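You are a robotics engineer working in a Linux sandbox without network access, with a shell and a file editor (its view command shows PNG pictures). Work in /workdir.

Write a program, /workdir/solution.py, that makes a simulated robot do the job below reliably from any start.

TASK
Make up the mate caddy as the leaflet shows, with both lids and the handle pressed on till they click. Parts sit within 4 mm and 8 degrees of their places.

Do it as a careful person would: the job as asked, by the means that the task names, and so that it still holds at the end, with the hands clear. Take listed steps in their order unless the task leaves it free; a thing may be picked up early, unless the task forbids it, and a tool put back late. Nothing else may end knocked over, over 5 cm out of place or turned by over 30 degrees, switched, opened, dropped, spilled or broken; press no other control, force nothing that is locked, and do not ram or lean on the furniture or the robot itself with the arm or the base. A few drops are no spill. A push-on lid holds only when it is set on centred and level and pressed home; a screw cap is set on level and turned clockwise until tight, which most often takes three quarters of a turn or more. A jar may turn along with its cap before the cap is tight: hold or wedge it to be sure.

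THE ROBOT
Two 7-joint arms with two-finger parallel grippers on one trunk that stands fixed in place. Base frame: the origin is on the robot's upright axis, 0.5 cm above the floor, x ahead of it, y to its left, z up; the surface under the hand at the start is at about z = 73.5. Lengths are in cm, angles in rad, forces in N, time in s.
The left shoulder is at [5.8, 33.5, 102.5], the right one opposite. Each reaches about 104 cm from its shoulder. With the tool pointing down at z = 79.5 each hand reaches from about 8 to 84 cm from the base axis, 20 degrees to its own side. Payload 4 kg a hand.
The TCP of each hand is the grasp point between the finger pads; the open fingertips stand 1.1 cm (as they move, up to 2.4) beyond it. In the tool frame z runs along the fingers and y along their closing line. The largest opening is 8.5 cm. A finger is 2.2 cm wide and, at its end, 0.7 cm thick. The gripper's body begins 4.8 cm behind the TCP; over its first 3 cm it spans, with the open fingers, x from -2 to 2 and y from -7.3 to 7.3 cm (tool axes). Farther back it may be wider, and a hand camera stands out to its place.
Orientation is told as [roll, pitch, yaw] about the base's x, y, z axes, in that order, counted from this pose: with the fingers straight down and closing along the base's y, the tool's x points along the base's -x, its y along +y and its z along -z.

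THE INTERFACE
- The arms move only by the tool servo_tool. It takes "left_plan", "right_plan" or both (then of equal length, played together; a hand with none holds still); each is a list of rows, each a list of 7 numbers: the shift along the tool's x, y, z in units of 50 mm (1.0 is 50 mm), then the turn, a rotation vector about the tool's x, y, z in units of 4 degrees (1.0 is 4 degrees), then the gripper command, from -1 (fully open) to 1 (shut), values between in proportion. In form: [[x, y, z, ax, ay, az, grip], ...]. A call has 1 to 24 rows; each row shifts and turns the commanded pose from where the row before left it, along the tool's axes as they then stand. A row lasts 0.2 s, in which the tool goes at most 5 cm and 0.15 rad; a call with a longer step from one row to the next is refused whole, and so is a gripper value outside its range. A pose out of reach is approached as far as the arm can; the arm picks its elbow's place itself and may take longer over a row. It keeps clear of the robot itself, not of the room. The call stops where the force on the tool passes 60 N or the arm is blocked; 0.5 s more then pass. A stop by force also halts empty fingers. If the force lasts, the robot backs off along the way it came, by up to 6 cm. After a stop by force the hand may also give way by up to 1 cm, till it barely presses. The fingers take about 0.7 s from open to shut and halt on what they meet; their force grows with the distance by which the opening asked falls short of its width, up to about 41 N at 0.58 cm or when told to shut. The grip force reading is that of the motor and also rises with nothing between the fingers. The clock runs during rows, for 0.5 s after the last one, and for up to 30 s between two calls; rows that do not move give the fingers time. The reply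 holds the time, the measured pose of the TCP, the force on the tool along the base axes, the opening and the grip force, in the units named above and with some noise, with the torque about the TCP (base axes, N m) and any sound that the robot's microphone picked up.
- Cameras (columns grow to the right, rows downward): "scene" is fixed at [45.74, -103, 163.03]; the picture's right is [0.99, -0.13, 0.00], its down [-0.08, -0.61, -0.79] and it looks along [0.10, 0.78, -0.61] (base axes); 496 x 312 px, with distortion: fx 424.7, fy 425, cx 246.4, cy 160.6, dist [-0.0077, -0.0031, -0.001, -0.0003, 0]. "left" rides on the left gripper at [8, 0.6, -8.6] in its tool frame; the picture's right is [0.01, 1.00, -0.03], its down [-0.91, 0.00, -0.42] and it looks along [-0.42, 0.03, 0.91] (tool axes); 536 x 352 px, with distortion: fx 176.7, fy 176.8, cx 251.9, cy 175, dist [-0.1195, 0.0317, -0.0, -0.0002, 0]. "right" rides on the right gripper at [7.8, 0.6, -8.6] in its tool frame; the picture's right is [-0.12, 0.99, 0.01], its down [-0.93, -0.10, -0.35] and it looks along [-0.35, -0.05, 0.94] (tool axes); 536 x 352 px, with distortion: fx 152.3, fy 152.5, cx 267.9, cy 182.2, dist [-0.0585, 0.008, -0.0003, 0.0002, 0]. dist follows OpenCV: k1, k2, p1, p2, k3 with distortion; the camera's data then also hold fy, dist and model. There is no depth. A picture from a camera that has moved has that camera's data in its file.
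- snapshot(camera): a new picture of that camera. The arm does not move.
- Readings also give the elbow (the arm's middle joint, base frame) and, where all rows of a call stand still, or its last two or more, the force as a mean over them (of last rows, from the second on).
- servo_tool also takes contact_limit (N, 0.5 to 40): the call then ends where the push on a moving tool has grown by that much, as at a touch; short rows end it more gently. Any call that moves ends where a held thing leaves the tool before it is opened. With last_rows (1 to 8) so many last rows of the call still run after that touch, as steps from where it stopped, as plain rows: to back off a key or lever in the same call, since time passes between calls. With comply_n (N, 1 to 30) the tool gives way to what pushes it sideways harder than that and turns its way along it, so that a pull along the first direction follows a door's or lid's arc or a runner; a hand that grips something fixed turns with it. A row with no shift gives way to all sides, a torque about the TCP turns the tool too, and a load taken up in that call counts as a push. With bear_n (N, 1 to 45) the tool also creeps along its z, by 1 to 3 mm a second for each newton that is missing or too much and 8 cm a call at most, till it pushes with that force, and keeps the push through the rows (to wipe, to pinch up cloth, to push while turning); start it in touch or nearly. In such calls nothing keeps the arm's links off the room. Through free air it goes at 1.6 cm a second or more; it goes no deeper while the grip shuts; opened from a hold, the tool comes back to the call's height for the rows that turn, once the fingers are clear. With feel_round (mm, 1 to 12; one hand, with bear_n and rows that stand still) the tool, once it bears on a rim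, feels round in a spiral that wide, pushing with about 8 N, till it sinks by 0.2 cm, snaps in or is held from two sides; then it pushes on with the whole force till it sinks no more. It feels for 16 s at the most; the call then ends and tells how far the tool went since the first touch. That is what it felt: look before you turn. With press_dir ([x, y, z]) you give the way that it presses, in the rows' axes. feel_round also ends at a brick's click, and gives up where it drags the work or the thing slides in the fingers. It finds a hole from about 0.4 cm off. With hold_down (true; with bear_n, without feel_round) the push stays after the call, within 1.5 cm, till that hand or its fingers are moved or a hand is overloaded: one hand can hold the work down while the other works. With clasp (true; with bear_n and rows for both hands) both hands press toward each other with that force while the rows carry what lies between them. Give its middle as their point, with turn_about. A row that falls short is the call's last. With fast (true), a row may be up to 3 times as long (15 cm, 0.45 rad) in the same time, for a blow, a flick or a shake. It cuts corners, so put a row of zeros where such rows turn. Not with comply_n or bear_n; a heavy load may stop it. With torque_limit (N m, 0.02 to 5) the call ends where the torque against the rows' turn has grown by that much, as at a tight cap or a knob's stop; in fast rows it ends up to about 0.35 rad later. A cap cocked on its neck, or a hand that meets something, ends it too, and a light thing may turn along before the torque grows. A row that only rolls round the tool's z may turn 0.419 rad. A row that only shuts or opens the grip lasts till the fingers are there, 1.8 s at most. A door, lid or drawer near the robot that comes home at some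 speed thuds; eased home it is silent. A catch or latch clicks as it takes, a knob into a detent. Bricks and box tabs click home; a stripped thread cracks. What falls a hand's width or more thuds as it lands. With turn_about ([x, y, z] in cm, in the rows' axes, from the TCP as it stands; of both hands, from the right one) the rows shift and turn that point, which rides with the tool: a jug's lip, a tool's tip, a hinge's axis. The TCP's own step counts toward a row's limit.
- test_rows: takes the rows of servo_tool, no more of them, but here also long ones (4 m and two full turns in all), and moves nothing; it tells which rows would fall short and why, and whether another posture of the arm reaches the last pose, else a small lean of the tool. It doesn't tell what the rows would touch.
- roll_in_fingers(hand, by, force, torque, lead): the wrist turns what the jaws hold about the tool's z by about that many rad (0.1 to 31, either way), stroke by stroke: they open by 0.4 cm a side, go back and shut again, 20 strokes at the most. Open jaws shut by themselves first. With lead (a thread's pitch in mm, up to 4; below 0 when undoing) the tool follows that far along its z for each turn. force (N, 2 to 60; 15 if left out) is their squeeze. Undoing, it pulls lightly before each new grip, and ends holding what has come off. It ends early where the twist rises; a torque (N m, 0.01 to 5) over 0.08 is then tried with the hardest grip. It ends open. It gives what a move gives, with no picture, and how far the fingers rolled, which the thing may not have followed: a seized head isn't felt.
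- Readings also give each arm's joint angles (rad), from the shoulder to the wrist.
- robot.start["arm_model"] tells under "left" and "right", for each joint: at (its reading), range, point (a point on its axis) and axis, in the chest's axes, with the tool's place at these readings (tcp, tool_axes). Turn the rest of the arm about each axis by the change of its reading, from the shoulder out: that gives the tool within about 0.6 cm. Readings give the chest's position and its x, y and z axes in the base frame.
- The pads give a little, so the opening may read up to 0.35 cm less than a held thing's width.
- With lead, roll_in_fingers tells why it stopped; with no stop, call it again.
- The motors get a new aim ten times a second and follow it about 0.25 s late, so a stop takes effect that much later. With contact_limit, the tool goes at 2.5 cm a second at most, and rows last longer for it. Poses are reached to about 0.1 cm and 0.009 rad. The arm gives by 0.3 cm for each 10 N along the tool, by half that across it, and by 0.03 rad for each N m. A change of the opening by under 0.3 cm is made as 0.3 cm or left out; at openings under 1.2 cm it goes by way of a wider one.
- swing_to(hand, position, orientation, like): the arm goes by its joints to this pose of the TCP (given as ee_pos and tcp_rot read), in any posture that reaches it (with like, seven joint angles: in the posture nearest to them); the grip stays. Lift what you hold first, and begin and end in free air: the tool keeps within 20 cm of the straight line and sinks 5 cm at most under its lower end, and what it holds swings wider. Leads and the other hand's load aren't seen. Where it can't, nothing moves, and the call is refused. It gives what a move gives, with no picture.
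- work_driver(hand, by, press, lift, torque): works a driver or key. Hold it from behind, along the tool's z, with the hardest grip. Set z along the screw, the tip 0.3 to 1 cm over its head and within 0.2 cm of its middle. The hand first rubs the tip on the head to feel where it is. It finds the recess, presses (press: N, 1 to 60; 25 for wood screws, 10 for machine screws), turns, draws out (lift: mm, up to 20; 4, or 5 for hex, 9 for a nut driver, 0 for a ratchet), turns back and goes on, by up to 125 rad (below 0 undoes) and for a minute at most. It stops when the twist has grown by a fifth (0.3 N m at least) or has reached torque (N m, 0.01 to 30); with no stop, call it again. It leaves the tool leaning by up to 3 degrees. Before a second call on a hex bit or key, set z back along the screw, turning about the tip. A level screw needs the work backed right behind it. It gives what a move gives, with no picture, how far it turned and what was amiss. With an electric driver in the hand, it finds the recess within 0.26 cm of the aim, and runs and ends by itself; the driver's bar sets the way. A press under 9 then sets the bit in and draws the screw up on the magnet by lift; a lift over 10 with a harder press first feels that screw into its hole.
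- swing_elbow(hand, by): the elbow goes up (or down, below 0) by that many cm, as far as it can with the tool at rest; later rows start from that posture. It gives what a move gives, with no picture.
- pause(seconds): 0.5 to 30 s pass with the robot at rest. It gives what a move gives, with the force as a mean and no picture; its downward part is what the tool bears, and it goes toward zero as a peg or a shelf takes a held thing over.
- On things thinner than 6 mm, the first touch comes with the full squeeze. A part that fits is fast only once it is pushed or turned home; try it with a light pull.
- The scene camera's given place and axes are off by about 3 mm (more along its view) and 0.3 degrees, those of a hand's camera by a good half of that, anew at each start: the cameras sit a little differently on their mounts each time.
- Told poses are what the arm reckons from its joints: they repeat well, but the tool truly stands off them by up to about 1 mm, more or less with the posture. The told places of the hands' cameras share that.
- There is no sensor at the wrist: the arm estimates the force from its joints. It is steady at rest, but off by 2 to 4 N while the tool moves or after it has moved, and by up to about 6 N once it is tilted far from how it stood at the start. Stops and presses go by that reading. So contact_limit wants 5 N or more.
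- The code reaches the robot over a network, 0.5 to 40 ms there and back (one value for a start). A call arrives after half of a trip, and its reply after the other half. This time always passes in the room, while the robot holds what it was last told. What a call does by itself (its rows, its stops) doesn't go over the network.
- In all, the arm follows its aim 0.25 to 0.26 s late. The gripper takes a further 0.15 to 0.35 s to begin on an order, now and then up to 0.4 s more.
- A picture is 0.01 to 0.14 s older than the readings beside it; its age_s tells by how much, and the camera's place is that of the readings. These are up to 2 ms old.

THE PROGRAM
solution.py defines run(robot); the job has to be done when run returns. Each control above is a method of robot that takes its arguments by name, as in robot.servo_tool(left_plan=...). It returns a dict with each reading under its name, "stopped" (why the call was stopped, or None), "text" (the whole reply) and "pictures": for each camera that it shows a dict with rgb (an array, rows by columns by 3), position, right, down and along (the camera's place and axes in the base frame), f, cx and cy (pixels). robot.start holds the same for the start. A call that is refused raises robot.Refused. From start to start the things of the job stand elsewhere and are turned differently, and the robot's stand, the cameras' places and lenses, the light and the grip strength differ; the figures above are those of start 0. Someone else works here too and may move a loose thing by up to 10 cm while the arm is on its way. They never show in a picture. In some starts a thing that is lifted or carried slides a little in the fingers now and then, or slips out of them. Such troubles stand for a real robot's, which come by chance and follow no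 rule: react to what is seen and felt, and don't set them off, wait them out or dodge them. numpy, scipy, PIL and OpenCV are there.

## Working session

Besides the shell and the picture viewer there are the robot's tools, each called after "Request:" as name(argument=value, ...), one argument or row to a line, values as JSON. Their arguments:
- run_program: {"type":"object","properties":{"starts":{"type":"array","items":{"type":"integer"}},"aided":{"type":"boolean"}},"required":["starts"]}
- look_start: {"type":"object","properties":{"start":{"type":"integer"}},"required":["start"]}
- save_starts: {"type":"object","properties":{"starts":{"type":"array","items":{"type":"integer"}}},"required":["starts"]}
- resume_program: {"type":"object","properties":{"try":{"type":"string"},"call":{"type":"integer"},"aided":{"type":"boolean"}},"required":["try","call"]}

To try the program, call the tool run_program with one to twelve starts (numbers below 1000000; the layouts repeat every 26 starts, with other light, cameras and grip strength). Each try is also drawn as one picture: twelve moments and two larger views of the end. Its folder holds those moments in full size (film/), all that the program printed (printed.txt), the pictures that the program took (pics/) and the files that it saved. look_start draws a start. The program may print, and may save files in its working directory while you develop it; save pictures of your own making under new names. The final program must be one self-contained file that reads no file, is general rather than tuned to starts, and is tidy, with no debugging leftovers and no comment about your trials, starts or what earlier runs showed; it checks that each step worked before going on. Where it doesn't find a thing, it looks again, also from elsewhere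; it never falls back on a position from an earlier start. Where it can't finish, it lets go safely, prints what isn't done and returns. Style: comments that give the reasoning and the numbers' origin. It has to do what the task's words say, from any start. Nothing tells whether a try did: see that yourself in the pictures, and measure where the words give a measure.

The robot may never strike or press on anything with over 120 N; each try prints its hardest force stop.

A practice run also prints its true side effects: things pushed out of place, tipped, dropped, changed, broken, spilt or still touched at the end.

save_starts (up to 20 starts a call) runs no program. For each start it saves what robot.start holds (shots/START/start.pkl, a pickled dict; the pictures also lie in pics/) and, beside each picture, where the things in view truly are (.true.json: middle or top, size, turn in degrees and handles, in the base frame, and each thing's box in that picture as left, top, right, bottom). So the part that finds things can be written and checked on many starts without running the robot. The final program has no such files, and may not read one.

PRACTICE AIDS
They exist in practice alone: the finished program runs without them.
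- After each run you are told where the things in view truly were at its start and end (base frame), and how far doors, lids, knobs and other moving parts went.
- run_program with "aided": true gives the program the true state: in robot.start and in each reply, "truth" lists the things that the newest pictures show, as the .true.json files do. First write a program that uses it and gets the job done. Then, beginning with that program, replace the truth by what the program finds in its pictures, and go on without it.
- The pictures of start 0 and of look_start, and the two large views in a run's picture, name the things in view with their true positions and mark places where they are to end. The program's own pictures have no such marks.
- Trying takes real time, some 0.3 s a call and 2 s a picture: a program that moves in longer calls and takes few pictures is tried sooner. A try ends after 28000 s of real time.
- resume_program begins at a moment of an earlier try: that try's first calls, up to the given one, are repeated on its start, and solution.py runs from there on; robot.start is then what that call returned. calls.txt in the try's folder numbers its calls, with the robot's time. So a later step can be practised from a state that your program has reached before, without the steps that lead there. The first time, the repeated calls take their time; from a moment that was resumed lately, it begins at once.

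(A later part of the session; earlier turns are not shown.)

View /workdir/v/a.png

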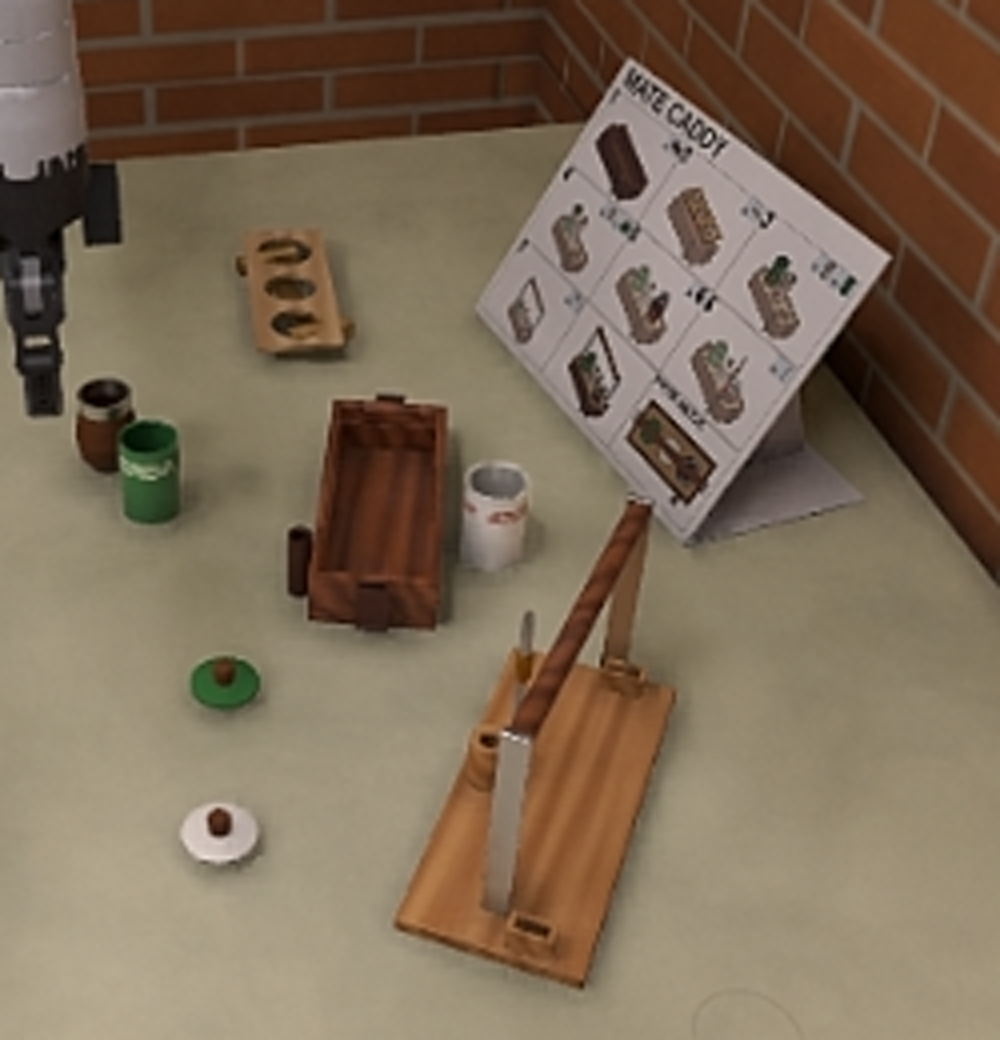

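View /workdir/v/scenes0.png

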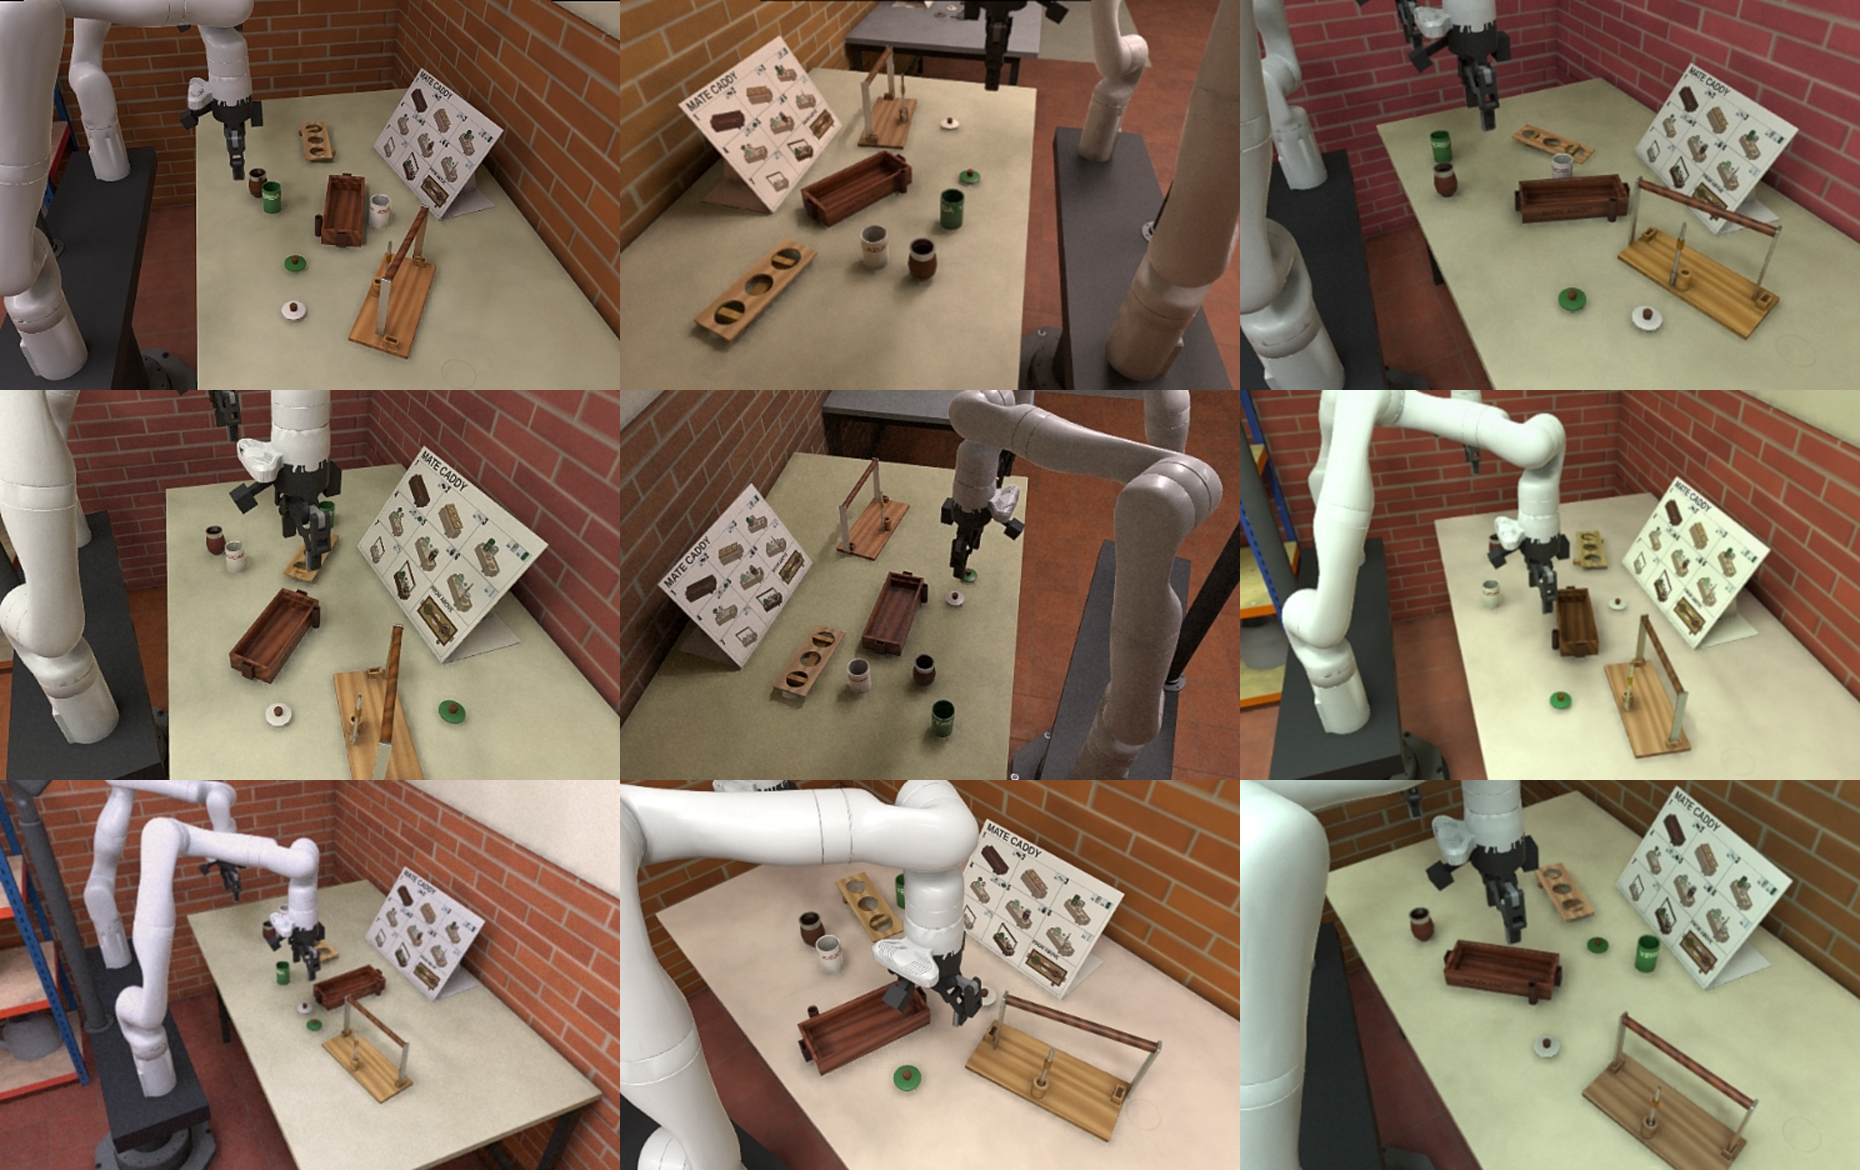

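View /workdir/v/scenes1.png

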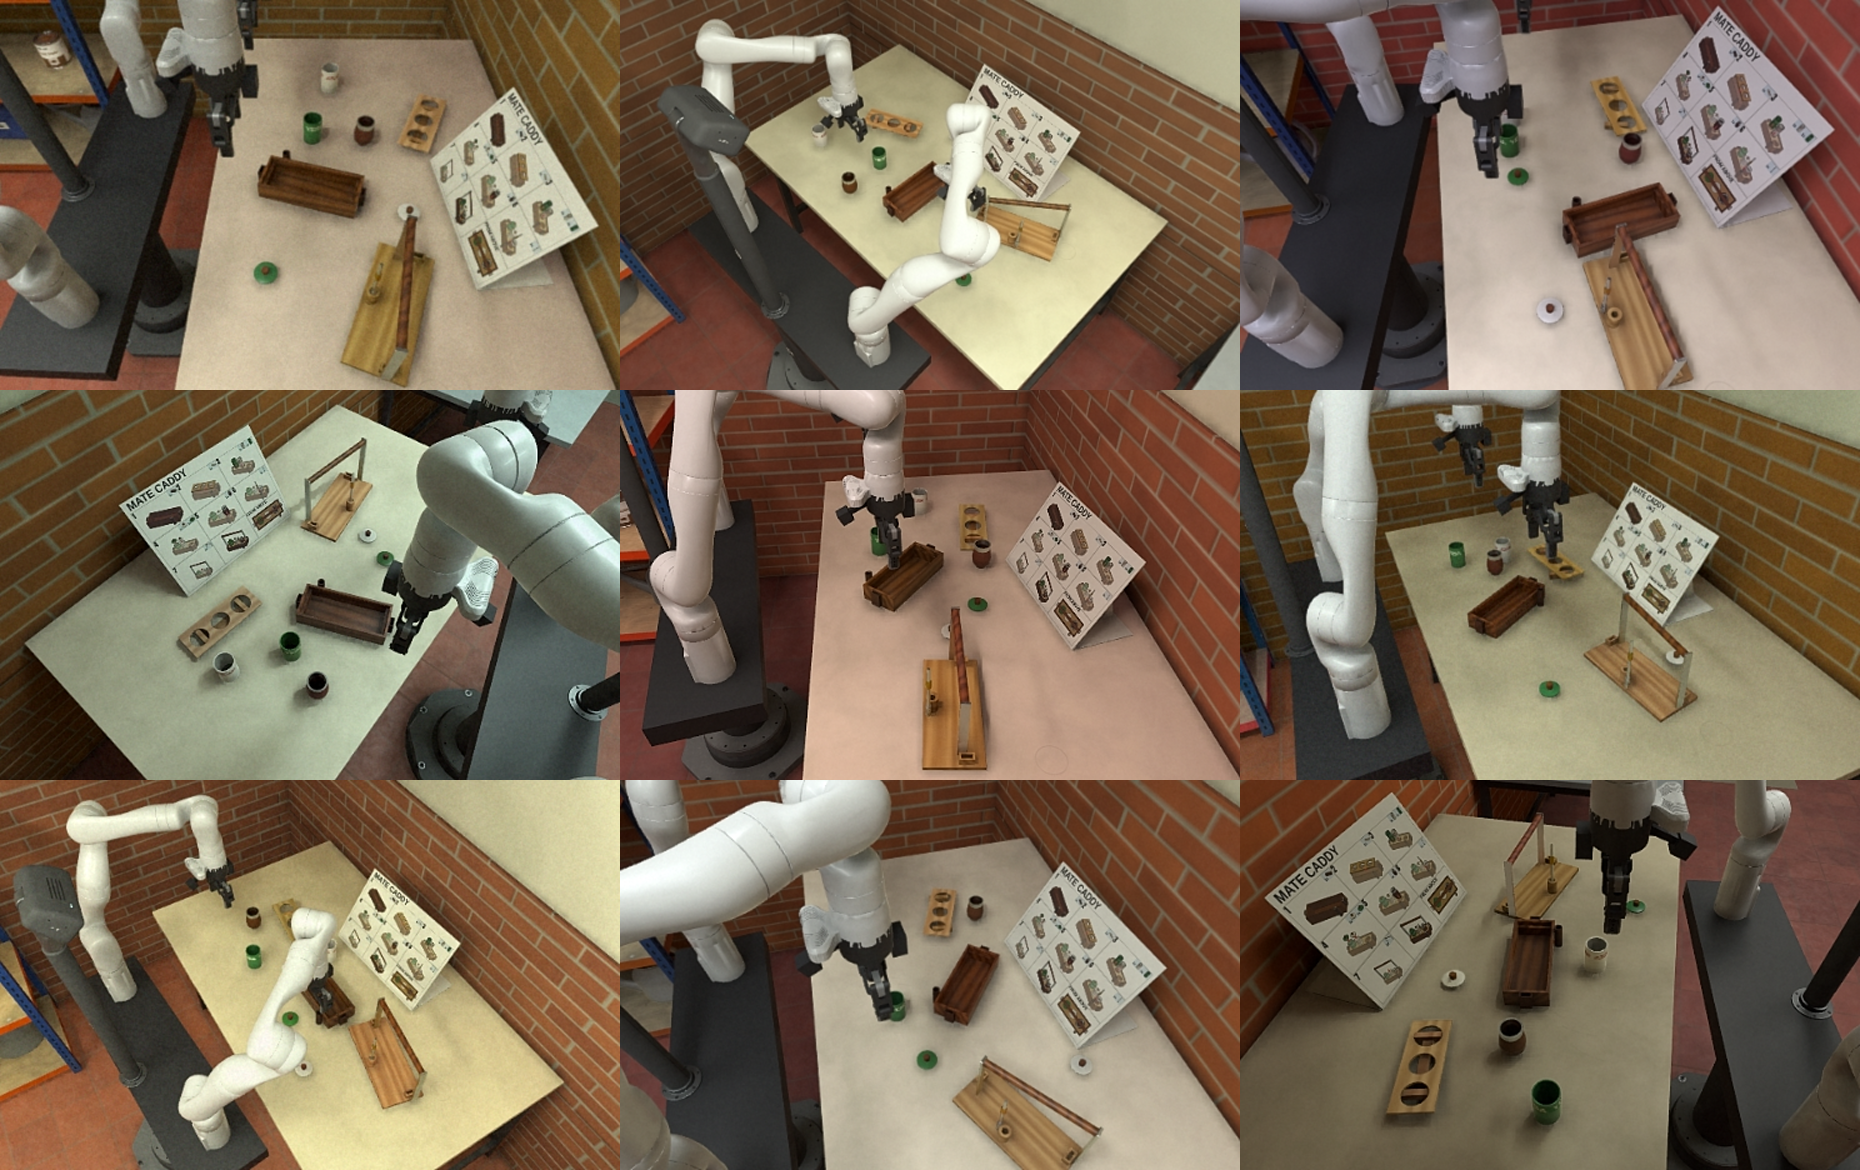

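View /workdir/v/scenes2.png

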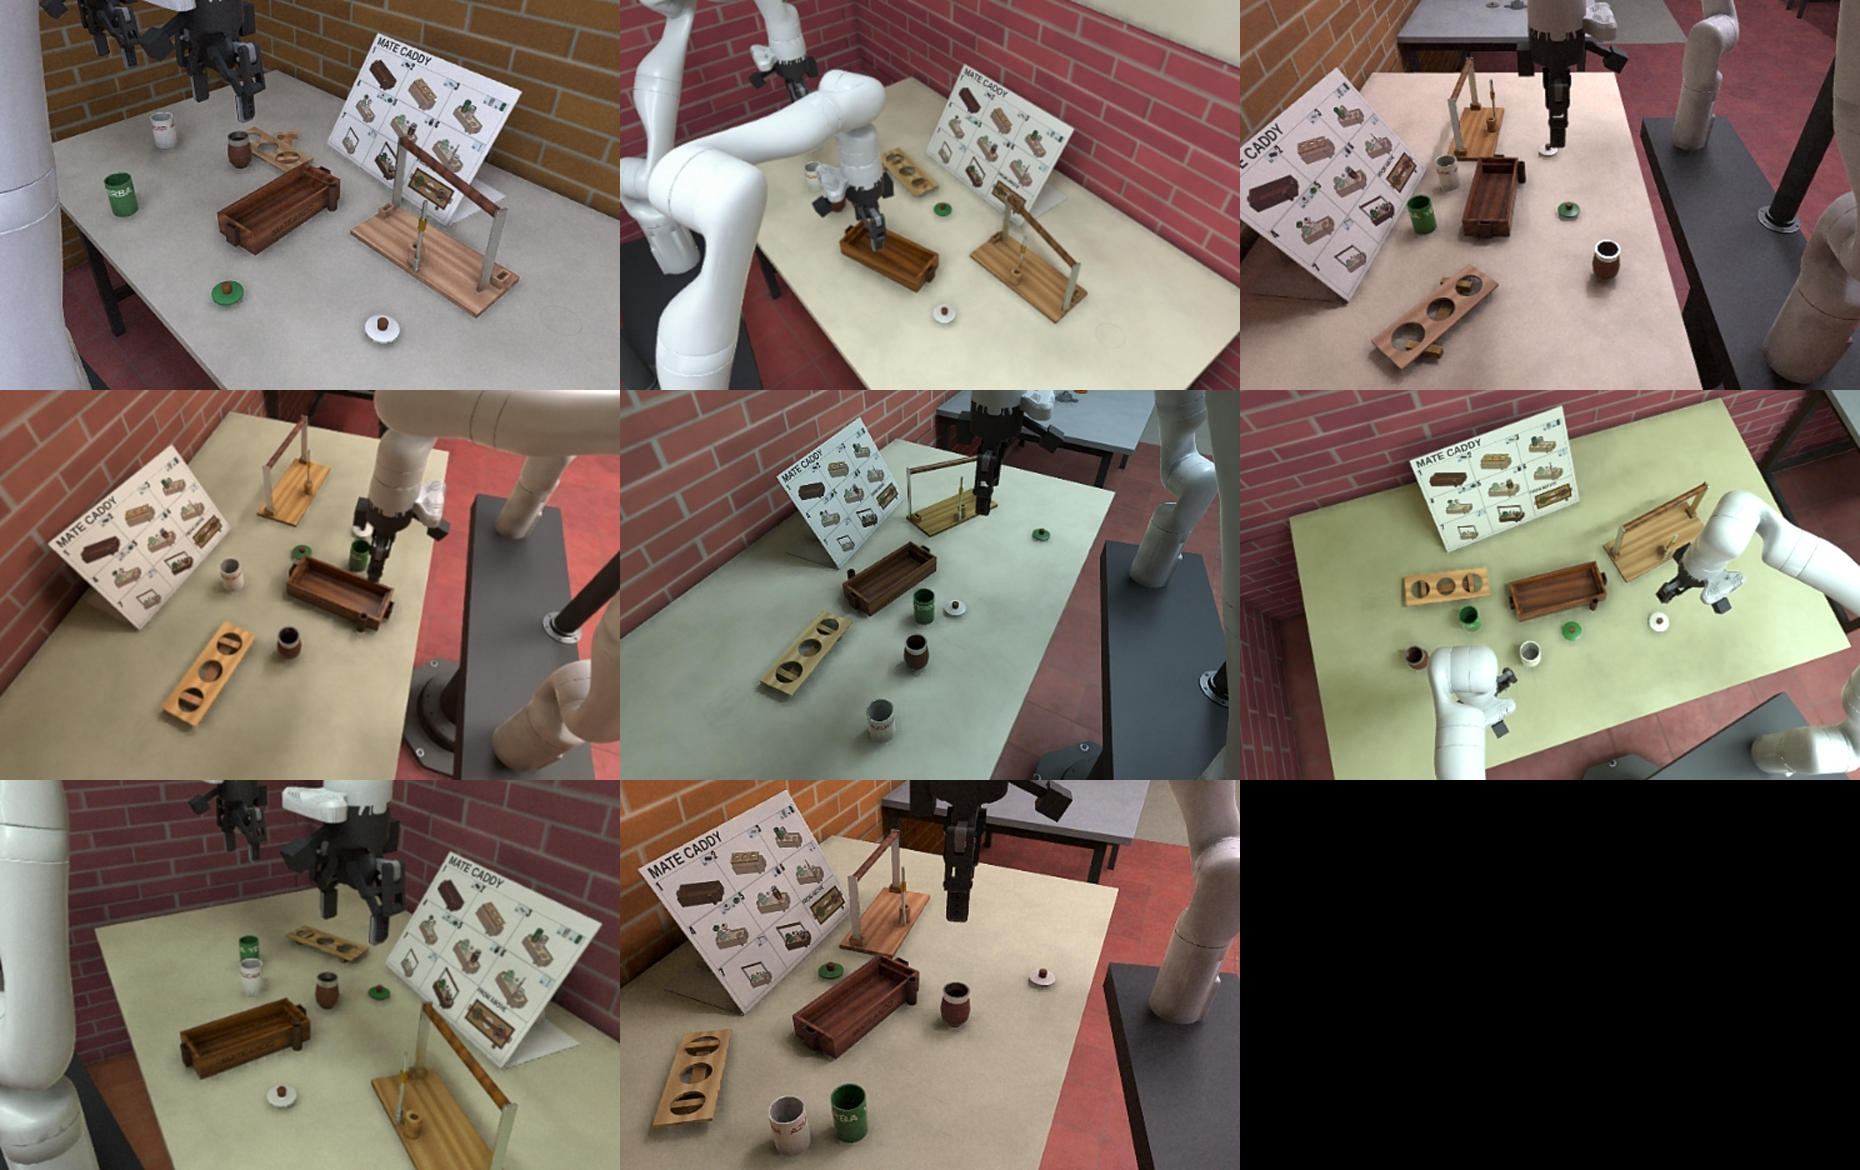

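```bash
cd /workdir; python3 -c "
import json,glob,pickle
ab={'mate caddy box':'box','well plate':'pl','yerba tin':'Y','sugar tin':'S','mate gourd':'G','bombilla':'bo','yerba tin lid':'Yl','sugar tin lid':'Sl','caddy handle':'H','parts board':'brd','ribbed rest':'rest'}
for s in range(26):
    T={}
    for c in ['scene','left','right']:
        for t in json.load(open(f'shots/{s}/pics/000_{c}.true.json'))['things']: T[t['name']]=t
    o=f'{s} L{T[\"mate caddy box\"][\"size\"][0]} z{T[\"mate caddy box\"][\"foot_top_z\"][0]}'
    for n,t in T.items():
        c=t.get('centre') or t.get('top')
        o+=f' {ab.get(n,n)}({c[0]:.0f},{c[1]:.0f}'+(f',{t[\"yaw\"]:.0f}' if ab.get(n) in ('box','pl','H','brd','rest',None) else '')+(f',T{t[\"tilt\"]}' if t['tilt'] else '')+')'
    print(o)
"
```

```text
0 L26.3 z73.5 box(68,5,-104) pl(67,41,87) Y(51,10) S(78,1) G(48,17) bo(73,-24) Yl(54,-12) Sl(52,-27) H(76,-25,56)
1 L28.8 z74.4 box(66,-0,-126) pl(76,32,-107) Y(42,5) S(56,20) G(46,22) bo(63,-36) Yl(40,-13) Sl(49,-39) H(71,-39,90)
2 L28.4 z73.5 box(66,-6,-17) pl(73,23,-52,T6) Y(42,30) S(68,4) G(39,12) bo(73,-38) Yl(53,-33) Sl(64,-43) H(78,-36,121)
3 L26.2 z73.6 box(47,-27,40) pl(66,-2,-135) Y(77,12) S(46,2) G(43,12) bo(50,-57) Yl(71,-58) Sl(39,-46) H(56,-57,53) brd(55,-56,-108) rest(66,-2,-136)
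4 L26.7 z74.4 box(62,8,-82) pl(76,30,-87,T6) Y(40,34) S(62,32) G(48,24) bo(80,-22) Yl(50,-14) Sl(50,-4) H(87,-22,94)
5 L25.6 z73.1 box(63,-17,-103) pl(81,17,-104) Y(62,15) S(45,-1) G(52,24) bo(65,-50) Yl(52,-42) Sl(79,-12) H(72,-49,82) brd(70,-48,-98)
6 L25.9 z74.4 box(74,-22,4) pl(75,8,-84) Y(56,-5) S(72,30) G(62,22) bo(58,-53) Yl(56,-31) Sl(56,-23) H(64,-52,99) brd(62,-53,-81) rest(75,8,-99)
7 L29.5 z74.4 box(48,-24,155) pl(79,1,-115,T6) Y(87,-6) S(58,-5) G(61,4) bo(56,-63) Yl(43,-39) Sl(71,-41) H(63,-64,102) brd(60,-63,-86) rest(78,1,-106)
8 L26.1 z75.0 box(49,11,-33) pl(72,32,-90) Y(80,2) S(59,40) G(36,31) bo(61,-34) Yl(73,12) Sl(51,-10) H(67,-31,-65)
9 L28.3 z74.5 box(57,2,165) pl(89,27,-112) Y(56,20) S(62,44) G(71,20) bo(70,-30) Yl(47,-24) Sl(81,-6) H(74,-33,79)
10 L27.5 z73.7 box(57,-1,177) pl(75,29,111) Y(57,18) S(50,44) G(42,17) bo(63,-42) Yl(42,-37) Sl(62,-15) H(69,-39,126) brd(68,-38,-71)
11 L27.7 z73.9 box(68,-4,-161) pl(71,34,105) Y(41,19) S(41,30) G(73,15) bo(63,-28) Yl(44,9) Sl(52,-27) H(69,-30,105) rest(71,34,-93)
12 L27.3 z73.1 box(57,3,10) pl(87,21,-107) Y(65,20) S(77,32) G(55,26) bo(72,-34) Yl(54,-20) Sl(62,-26) H(78,-36,72)
13 L27.2 z74.4 box(57,-13,-140) pl(85,5,-107,T6) Y(54,2) S(72,21) G(81,-13) bo(51,-61) Yl(74,-30) Sl(64,-38) H(58,-59,76) brd(56,-60,-106) rest(85,5,-107)
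14 L25.5 z73.8 box(48,-9,32) pl(70,9,99) Y(42,23) S(57,19) G(52,13) bo(62,-48) Yl(46,-41) Sl(79,-44) H(70,-46,91) brd(67,-45,-79) rest(70,9,-102)
15 L29.3 z74.9 box(61,-12,-94) pl(74,21,-101,T6) Y(51,15) S(75,1) G(61,31) bo(59,-44) Yl(47,-14) Sl(40,-32) H(65,-48,75) brd(63,-45,-108)
16 L25.5 z74.9 box(68,3,-135) pl(71,33,63) Y(47,1) S(47,30) G(81,28) bo(60,-35) Yl(50,-15) Sl(85,-28) H(66,-37,124)
17 L27.0 z73.8 box(58,-8,-89) pl(77,20,-84,T6) Y(52,29) S(43,-9) G(60,16) bo(56,-37) Yl(32,-32) Sl(76,-3) H(63,-38,77)
18 L29.4 z74.3 box(64,-8,1) pl(81,16,-94,T2) Y(42,20) S(65,38) G(72,16) bo(68,-39) Yl(40,-17) Sl(52,-42) H(77,-38,69)
19 L27.0 z74.3 box(55,9,121) pl(73,37,98) Y(67,54) S(46,45) G(49,33) bo(81,-12) Yl(75,18) Sl(59,-14) H(85,-13,92)
20 L26.2 z73.4 box(57,-9,-93) pl(66,23,49) Y(73,-1) S(70,-16) G(35,14) bo(60,-41) Yl(41,-5) Sl(45,-30) H(68,-40,87) rest(65,23,-104) brd(65,-40,-93)
21 L28.4 z74.8 box(50,8,170) pl(73,37,-100) Y(47,-5) S(78,12) G(57,26) bo(69,-29) Yl(64,-4) Sl(49,-18) H(76,-30,-96) brd(74,-29,-96)
22 L26.1 z74.1 box(71,-12,62) pl(80,15,80) Y(59,-2) S(58,28) G(56,11) bo(59,-43) Yl(34,-43) Sl(52,-7) H(64,-48,-142) brd(62,-48,-127)
23 L27.6 z74.1 box(69,-8,-105) pl(87,17,-111,T6) Y(74,16) S(58,7) G(72,33) bo(63,-40) Yl(58,-6) Sl(48,-28) H(71,-42,89) brd(69,-42,-91)
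24 L25.5 z73.1 box(44,-17,-6) pl(81,7,-75) Y(60,11) S(55,0) G(65,-14) bo(52,-49) Yl(76,-18) Sl(41,-32) H(58,-54,68) brd(56,-53,-112) rest(81,6,-79)
25 L26.6 z73.6 box(64,-23,-119) pl(88,-3,-72,T6) Y(60,4) S(68,7) G(47,-23) bo(62,-53) Yl(74,-34) Sl(31,-38) H(68,-56,80) brd(66,-56,-100)
```

```bash
cd /workdir; cat > dev/base0.py <<'EOF'
import numpy as np, cv2, pickle, json
from scipy.spatial.transform import Rotation as Rot
R0=np.diag([-1.,1.,-1.])
def Rrpy(r): return Rot.from_euler('xyz',r).as_matrix()@R0
def down(yaw=0,pitch=0,roll=0): return Rrpy([roll,pitch,yaw])
class Arm:
    def __init__(s,robot,side,st):
        s.r=robot; s.side=side; s.grip=-1; s.up(st)
    def up(s,st):
        s.st=st; s.p=np.array(st[s.side+'_ee_pos']); s.R=Rrpy(st[s.side+'_tcp_rot'])
    def rows(s,p,R,step=4.5,ang=0.14):
        d=np.asarray(p,float)-s.p; rv=Rot.from_matrix(s.R.T@R).as_rotvec()
        n=int(max(1,np.ceil(np.linalg.norm(d)/step),np.ceil(np.linalg.norm(rv)/ang)))
        out=[]
        for i in range(n):
            Ri=s.R@Rot.from_rotvec(rv*i/n).as_matrix()
            out.append([*(Ri.T@d/n/5),*(np.degrees(rv/n)/4),s.grip])
        return [[float(x) for x in r] for r in out]
    def go(s,p,R=None,**kw):
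        R=s.R if R is None else R
        while True:
            rows=s.rows(p,R)
            st=s.r.servo_tool(**{s.side+'_plan':rows[:24]},**kw); s.up(st)
            if len(rows)<=24 or st['stopped']: break
        if st['stopped'] or np.linalg.norm(s.p-p)>0.3: print('go',p,s.p,st['stopped'])
        return st
EOF
python3 -c "
import pickle,numpy as np
for s in range(26):
    st=pickle.load(open(f'shots/{s}/start.pkl','rb'))
    print(s,[ (round(st['pictures'][c]['f']), st['pictures'][c]['rgb'].shape[:2], np.round(st['pictures'][c]['position']-st[c+'_ee_pos'],1).tolist(),np.round(st['pictures'][c]['along'],2).tolist(),st['pictures'][c].get('model')) for c in ('left','right')], st['left_tcp_rot'])
st=pickle.load(open('shots/0/start.pkl','rb'))
c=st['pictures']['scene']
for u,v in [(298.75,118),(352.5,175)]:
    d=c['along']+c['right']*(u-c['cx'])/c['f']+c['down']*(v-c['cy'])/c['f']
    print(c['position']+d*(73.5-c['position'][2])/d[2])
for u,v in [(628/4+180,57/4+40),(892/4+180,257/4+40)]:
  for z in (90,95,100):
    d=c['along']+c['right']*(u-c['cx'])/c['f']+c['down']*(v-c['cy'])/c['f']
    print(c['position']+d*(z-c['position'][2])/d[2])
"
```

```text
0 [(177, (352, 536), [-8.0, 0.6, 8.6], [0.42, 0.03, -0.9], 'radial'), (152, (352, 536), [-7.8, 0.6, 8.6], [0.35, -0.05, -0.93], 'radial')] [-0.002, -0.002, 0.0]
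1 [(153, (352, 536), [-8.4, -0.1, 8.5], [0.39, -0.06, -0.92], 'radial'), (164, (352, 536), [-7.9, 0.5, 8.2], [0.49, -0.02, -0.87], 'radial')] [0.0, 0.0, 0.0]
2 [(182, (352, 536), [-8.0, 0.1, 8.6], [0.39, -0.02, -0.92], 'radial'), (168, (352, 536), [-7.8, -0.3, 8.1], [0.5, -0.06, -0.86], 'radial')] [0.0, 0.0, 0.002]
3 [(188, (352, 536), [-8.1, 0.6, 8.7], [0.38, -0.05, -0.92], 'radial'), (153, (352, 536), [-7.4, -0.6, 8.3], [0.48, 0.07, -0.87], 'radial')] [0.0, 0.0, 0.0]
4 [(166, (352, 536), [-8.2, 0.6, 8.1], [0.51, -0.06, -0.86], 'radial'), (155, (352, 536), [-8.1, -0.1, 8.2], [0.38, 0.0, -0.92], 'radial')] [0.0, 0.0, 0.0]
5 [(164, (352, 536), [-7.6, 0.5, 8.3], [0.41, 0.03, -0.91], 'radial'), (158, (352, 536), [-8.1, 0.4, 8.2], [0.37, -0.03, -0.93], 'radial')] [0.0, 0.0, 0.0]
6 [(160, (352, 536), [-8.2, 0.3, 8.5], [0.4, 0.04, -0.92], 'radial'), (178, (352, 536), [-8.4, 0.1, 8.7], [0.38, -0.06, -0.92], 'radial')] [0.0, 0.0, 0.0]
7 [(185, (352, 536), [-8.2, 0.3, 8.7], [0.4, 0.03, -0.91], 'radial'), (176, (352, 536), [-8.2, 0.1, 8.5], [0.39, -0.07, -0.92], 'radial')] [-0.002, 0.0, 0.0]
8 [(280, (352, 536), [-7.2, -0.1, 8.0], [0.46, -0.07, -0.88], 'radial'), (199, (352, 536), [-8.0, -0.6, 8.2], [0.37, -0.04, -0.93], 'radial')] [0.0, 0.0, -0.002]
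9 [(165, (352, 536), [-7.9, -0.5, 8.2], [0.37, 0.04, -0.93], 'radial'), (155, (352, 536), [-7.3, 0.1, 8.4], [0.35, 0.05, -0.94], 'radial')] [0.0, 0.0, 0.0]
10 [(146, (352, 536), [-8.2, 0.3, 8.4], [0.4, 0.04, -0.91], 'radial'), (193, (352, 536), [-7.8, 0.1, 8.7], [0.38, -0.02, -0.92], 'radial')] [0.0, 0.0, 0.0]
11 [(178, (352, 536), [-7.5, -0.4, 8.0], [0.5, 0.05, -0.86], 'radial'), (150, (352, 536), [-8.1, 0.3, 8.6], [0.49, 0.02, -0.87], 'radial')] [0.002, -0.002, 0.002]
12 [(167, (352, 536), [-7.9, -0.5, 8.5], [0.46, -0.04, -0.89], 'radial'), (217, (352, 536), [-7.7, -0.5, 8.6], [0.48, -0.0, -0.88], 'radial')] [0.0, 0.0, 0.0]
13 [(187, (352, 536), [-7.4, -0.5, 8.3], [0.44, 0.02, -0.9], 'radial'), (160, (352, 536), [-7.6, -0.4, 8.1], [0.42, 0.03, -0.9], 'radial')] [0.0, 0.0, 0.0]
14 [(186, (352, 536), [-7.8, 0.2, 8.3], [0.45, 0.02, -0.89], 'radial'), (188, (352, 536), [-7.4, -0.3, 8.2], [0.48, -0.05, -0.87], 'radial')] [0.0, 0.0, 0.0]
15 [(146, (352, 536), [-7.5, 0.6, 8.1], [0.42, -0.04, -0.91], 'radial'), (168, (352, 536), [-7.6, 0.3, 8.6], [0.45, 0.07, -0.89], 'radial')] [0.0, 0.0, 0.0]
16 [(144, (352, 536), [-8.4, -0.4, 8.7], [0.37, 0.03, -0.93], 'radial'), (148, (352, 536), [-7.9, -0.2, 8.4], [0.5, 0.07, -0.86], 'radial')] [0.0, 0.0, 0.0]
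17 [(171, (352, 536), [-7.8, 0.0, 8.1], [0.41, -0.07, -0.91], 'radial'), (198, (352, 536), [-8.1, -0.5, 8.7], [0.4, -0.04, -0.92], 'radial')] [0.0, 0.0, 0.0]
18 [(167, (352, 536), [-7.7, 0.6, 8.4], [0.38, -0.04, -0.93], 'radial'), (187, (352, 536), [-8.3, -0.5, 8.4], [0.38, 0.05, -0.92], 'radial')] [-0.003, 0.002, 0.003]
19 [(182, (352, 536), [-7.2, 0.2, 8.1], [0.35, -0.01, -0.94], 'radial'), (195, (352, 536), [-8.1, 0.0, 8.4], [0.38, -0.04, -0.92], 'radial')] [0.0, 0.0, 0.0]
20 [(172, (352, 536), [-8.0, -0.5, 8.1], [0.42, -0.03, -0.91], 'radial'), (196, (352, 536), [-7.8, -0.4, 8.1], [0.36, 0.0, -0.93], 'radial')] [0.0, 0.0, 0.0]
21 [(177, (352, 536), [-8.4, -0.1, 8.7], [0.36, 0.05, -0.93], 'radial'), (171, (352, 536), [-8.1, 0.1, 8.4], [0.49, 0.02, -0.87], 'radial')] [0.0, 0.0, 0.0]
22 [(169, (352, 536), [-7.5, 0.5, 8.3], [0.43, -0.04, -0.9], 'radial'), (145, (352, 536), [-8.0, 0.2, 8.8], [0.35, -0.02, -0.94], 'radial')] [0.0, 0.0, 0.002]
23 [(160, (352, 536), [-7.4, -0.3, 8.2], [0.35, 0.06, -0.93], 'radial'), (175, (352, 536), [-8.0, 0.4, 8.4], [0.5, -0.05, -0.87], 'radial')] [0.0, 0.0, 0.0]
24 [(181, (352, 536), [-7.8, 0.2, 8.6], [0.5, -0.01, -0.87], 'radial'), (152, (352, 536), [-7.6, -0.1, 8.7], [0.47, -0.0, -0.88], 'radial')] [0.0, -0.002, 0.0]
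25 [(153, (352, 536), [-8.3, 0.0, 8.3], [0.43, -0.02, -0.9], 'radial'), (152, (352, 536), [-8.0, -0.4, 8.6], [0.46, -0.01, -0.89], 'radial')] [0.002, 0.0, 0.002]
[85.33873146 36.4610625  73.5       ]
[94.81998807 -0.50879823 73.5       ]
[105.25243549  57.42121754  90.        ]
[101.17791574  46.43797657  95.        ]
[ 97.10339599  35.45473561 100.        ]
[115.14130874  14.64944202  90.        ]
[110.38974714   6.59457128  95.        ]
[105.63818553  -1.46029946 100.        ]
```

```bash
cd /workdir; cat dev/base0.py > solution.py; cat >> solution.py <<'EOF'
def run(robot):
    L=Arm(robot,'left',robot.start); Rr=Arm(robot,'right',robot.start)
    print(robot.start.get('truth'))
    Rr.go([35,-35,110])
    c=np.array([97,20.3,85.2]); n=np.array([-0.82,-0.21,0.53]); n/=np.linalg.norm(n)
    z=-n; y=np.cross([0,0,1],z); y/=np.linalg.norm(y); x=np.cross(y,z)
    R=np.c_[x,y,z]
    def cam(p): return p-8*x+8.6*z
    st=L.go([60,15,112],R); print(st['text'], st['pictures'].keys())
    L.go(cam(c+n*26),R); st=robot.snapshot(camera='left'); print(st['text'], st.get('truth'))
    for a in (-7,1,9):
        for b in (12,0,-12):
            L.go(cam(c+n*13.5+a*x+b*y),R); robot.snapshot(camera='left')
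    L.go(cam(c+n*26),R)
EOF
```

```text
(no output)
```

Request:
run_program(
  starts=[0],
  aided=true,
)

```text
start 0: the program ran to its end; ended at 29 s after 23 calls; force stops 0; side effects: none; picture: runs/004_start0/film.png
truly, at the start (base frame, cm): mate caddy box middle [68.5, 4.9, 76.3], turned -104.0 degrees; well plate middle [67.2, 41.0, 75.5], turned 87.0 degrees; yerba tin middle [50.9, 10.3, 77.2], turned -117.0 degrees; sugar tin middle [77.9, 0.7, 77.2], turned -41.0 degrees; mate gourd middle [47.7, 17.1, 77.2], turned -82.0 degrees; bombilla middle [73.2, -24.1, 82.0], turned -45.0 degrees; yerba tin lid middle [54.5, -12.3, 74.8], turned -41.0 degrees; sugar tin lid middle [52.5, -26.6, 74.8], turned -113.0 degrees; caddy handle middle [76.3, -25.3, 82.7], turned 56.0 degrees
truly, at the end (base frame, cm): mate caddy box middle [68.5, 4.9, 76.3], turned -104.0 degrees; well plate middle [67.2, 41.0, 75.5], turned 87.0 degrees; yerba tin middle [50.9, 10.3, 77.2], turned -117.0 degrees; sugar tin middle [77.9, 0.7, 77.2], turned -41.0 degrees; mate gourd middle [47.7, 17.1, 77.2], turned -82.0 degrees; bombilla middle [73.2, -24.1, 82.0], turned -45.0 degrees; yerba tin lid middle [54.5, -12.3, 74.8], turned -41.0 degrees; sugar tin lid middle [52.5, -26.6, 74.8], turned -113.0 degrees; caddy handle middle [76.3, -25.3, 82.7], turned 56.0 degrees; leaflet middle [98.0, 19.9, 85.8], turned -77.0 degrees; ribbed rest middle [67.5, 41.1, 74.3], turned -77.0 degrees
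: 56.0, 'tilt': 0, 'foot_top_z': [74.6, 90.8]}]
clock: 6.7
left_ee_pos: [59.92, 14.98, 111.98]
left_tcp_rot: [-0.005, -1.007, 0.255]
left_ft_force: [0.1, 0.3, -1.9]
left_moment: [0.07, -0.41, -0.06]
left_grip_width: 8.53
left_grasp_force: 0.0
left_joint angles: [0.243, 0.293, -0.59, 1.808, 1.365, 0.981, 1.335]
left_elbow: [17.62, 30.81, 142.91]
right_ee_pos: [34.99, -34.98, 109.97]
right_tcp_rot: [0.0, 0.0, 0.0]
right_ft_force: [-1.0, 1.5, -1.3]
right_moment: [-0.26, -0.11, -0.01]
right_grip_width: 8.53
right_grasp_force: 0.1
right_joint angles: [-1.653, 0.185, -1.772, 1.71, 0.182, 1.47, 3.002]
right_elbow: [4.09, -40.02, 143.99]
left joints allow a turn about the tool's z of: [1.745, -4.363]
chest position: [0.01, -0.01, 102.47]
chest axes: [[1.0, 0.0, 0.0], [0.0, 1.0, 0.0], [0.0, 0.0, 1.0]] dict_keys([])
taken [{'name': 'mate caddy box', 'centre': [68.5, 4.9, 76.3], 'size': [26.3, 11.9, 5.7], 'yaw': -104.0, 'tilt': 0, 'foot_top_z': [73.5, 79.2]}, {'name': 'well plate', 'centre': [67.2, 41.0, 75.5], 'size': [22.0, 8.3, 0.6], 'yaw': 87.0, 'tilt': 0, 'foot_top_z': [75.2, 75.8]}, {'name': 'yerba tin', 'centre': [50.9, 10.3, 77.2], 'size': [5.0, 5.0, 7.4], 'yaw': -117.0, 'tilt': 0, 'foot_top_z': [73.5, 80.9]}, {'name': 'sugar tin', 'centre': [77.9, 0.7, 77.2], 'size': [5.0, 5.0, 7.4], 'yaw': -41.0, 'tilt': 0, 'foot_top_z': [73.5, 80.9]}, {'name': 'mate gourd', 'centre': [47.7, 17.1, 77.2], 'size': [5.5, 5.5, 7.4], 'yaw': -82.0, 'tilt': 0, 'foot_top_z': [73.5, 80.9]}, {'name': 'bombilla', 'centre': [73.2, -24.1, 82.0], 'size': [1.2, 1.2, 14.8], 'yaw': -45.0, 'tilt': 0, 'foot_top_z': [74.6, 89.4]}, {'name': 'yerba tin lid', 'centre': [54.5, -12.3, 74.8], 'size': [5.1, 5.1, 2.7], 'yaw': -41.0, 'tilt': 0, 'foot_top_z': [73.5, 76.1]}, {'name': 'sugar tin lid', 'centre': [52.5, -26.6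, 74.8], 'size': [5.1, 5.1, 2.7], 'yaw': -113.0, 'tilt': 0, 'foot_top_z': [73.5, 76.1]}, {'name': 'caddy handle', 'centre': [76.3, -25.3, 82.7], 'size': [25.4, 1.9, 16.2], 'yaw': 56.0, 'tilt': 0, 'foot_top_z': [74.6, 90.8]}, {'name': 'leaflet', 'centre': [98.0, 19.9, 85.8], 'size': [39.0, 17.9, 24.6], 'yaw': -77.0, 'tilt': 0, 'foot_top_z': [73.5, 98.1]}, {'name': 'ribbed rest', 'centre': [67.5, 41.1, 74.3], 'size': [16.1, 6.3, 1.7], 'yaw': -77.0, 'tilt': 0, 'foot_top_z': [73.5, 75.2]}]
go [103.66534794   9.61971257 100.51386944] [100.93  20.13 100.49] None
go [96.57546091 20.19127658 93.73334318] [96.49 20.48 93.8 ] None
go [99.5525542   8.56643612 93.73334318] [98.77 10.94 93.58] None
```

```bash
cd /workdir; ls runs/004_start0 runs/004_start0/pics; head -5 runs/004_start0/calls.txt | cut -c1-300; python3 -c "
import cv2,numpy as np,glob
fs=sorted(glob.glob('runs/004_start0/pics/*left.png'))
print(fs)
ims=[cv2.imread(f)[::-1,::-1] for f in fs]
cv2.imwrite('v/a.png',cv2.resize(ims[-10][100:],None,fx=3,fy=3,interpolation=cv2.INTER_CUBIC))
ims=ims[-9:]
cv2.imwrite('v/b.png',np.vstack([np.hstack(ims[i*3:i*3+3]) for i in range(3)]))
"
```

```text
runs/004_start0:
calls.txt
film
film.png
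pics
printed.txt
solution.py

runs/004_start0/pics:
000_left.json
000_left.png
000_right.json
000_right.png
000_scene.json
000_scene.png
005_left.json
005_left.png
007_left.json
007_left.png
010_left.json
010_left.png
012_left.json
012_left.png
014_left.json
014_left.png
017_left.json
017_left.png
019_left.json
019_left.png
022_left.json
022_left.png
024_left.json
024_left.png
026_left.json
026_left.png
1 4.5 s servo_tool
2 6.7 s servo_tool
3 8.6 s servo_tool
4 8.6 s snapshot
5 10.1 s servo_tool
['runs/004_start0/pics/000_left.png', 'runs/004_start0/pics/005_left.png', 'runs/004_start0/pics/007_left.png', 'runs/004_start0/pics/010_left.png', 'runs/004_start0/pics/012_left.png', 'runs/004_start0/pics/014_left.png', 'runs/004_start0/pics/017_left.png', 'runs/004_start0/pics/019_left.png', 'runs/004_start0/pics/022_left.png', 'runs/004_start0/pics/024_left.png', 'runs/004_start0/pics/026_left.png']
```

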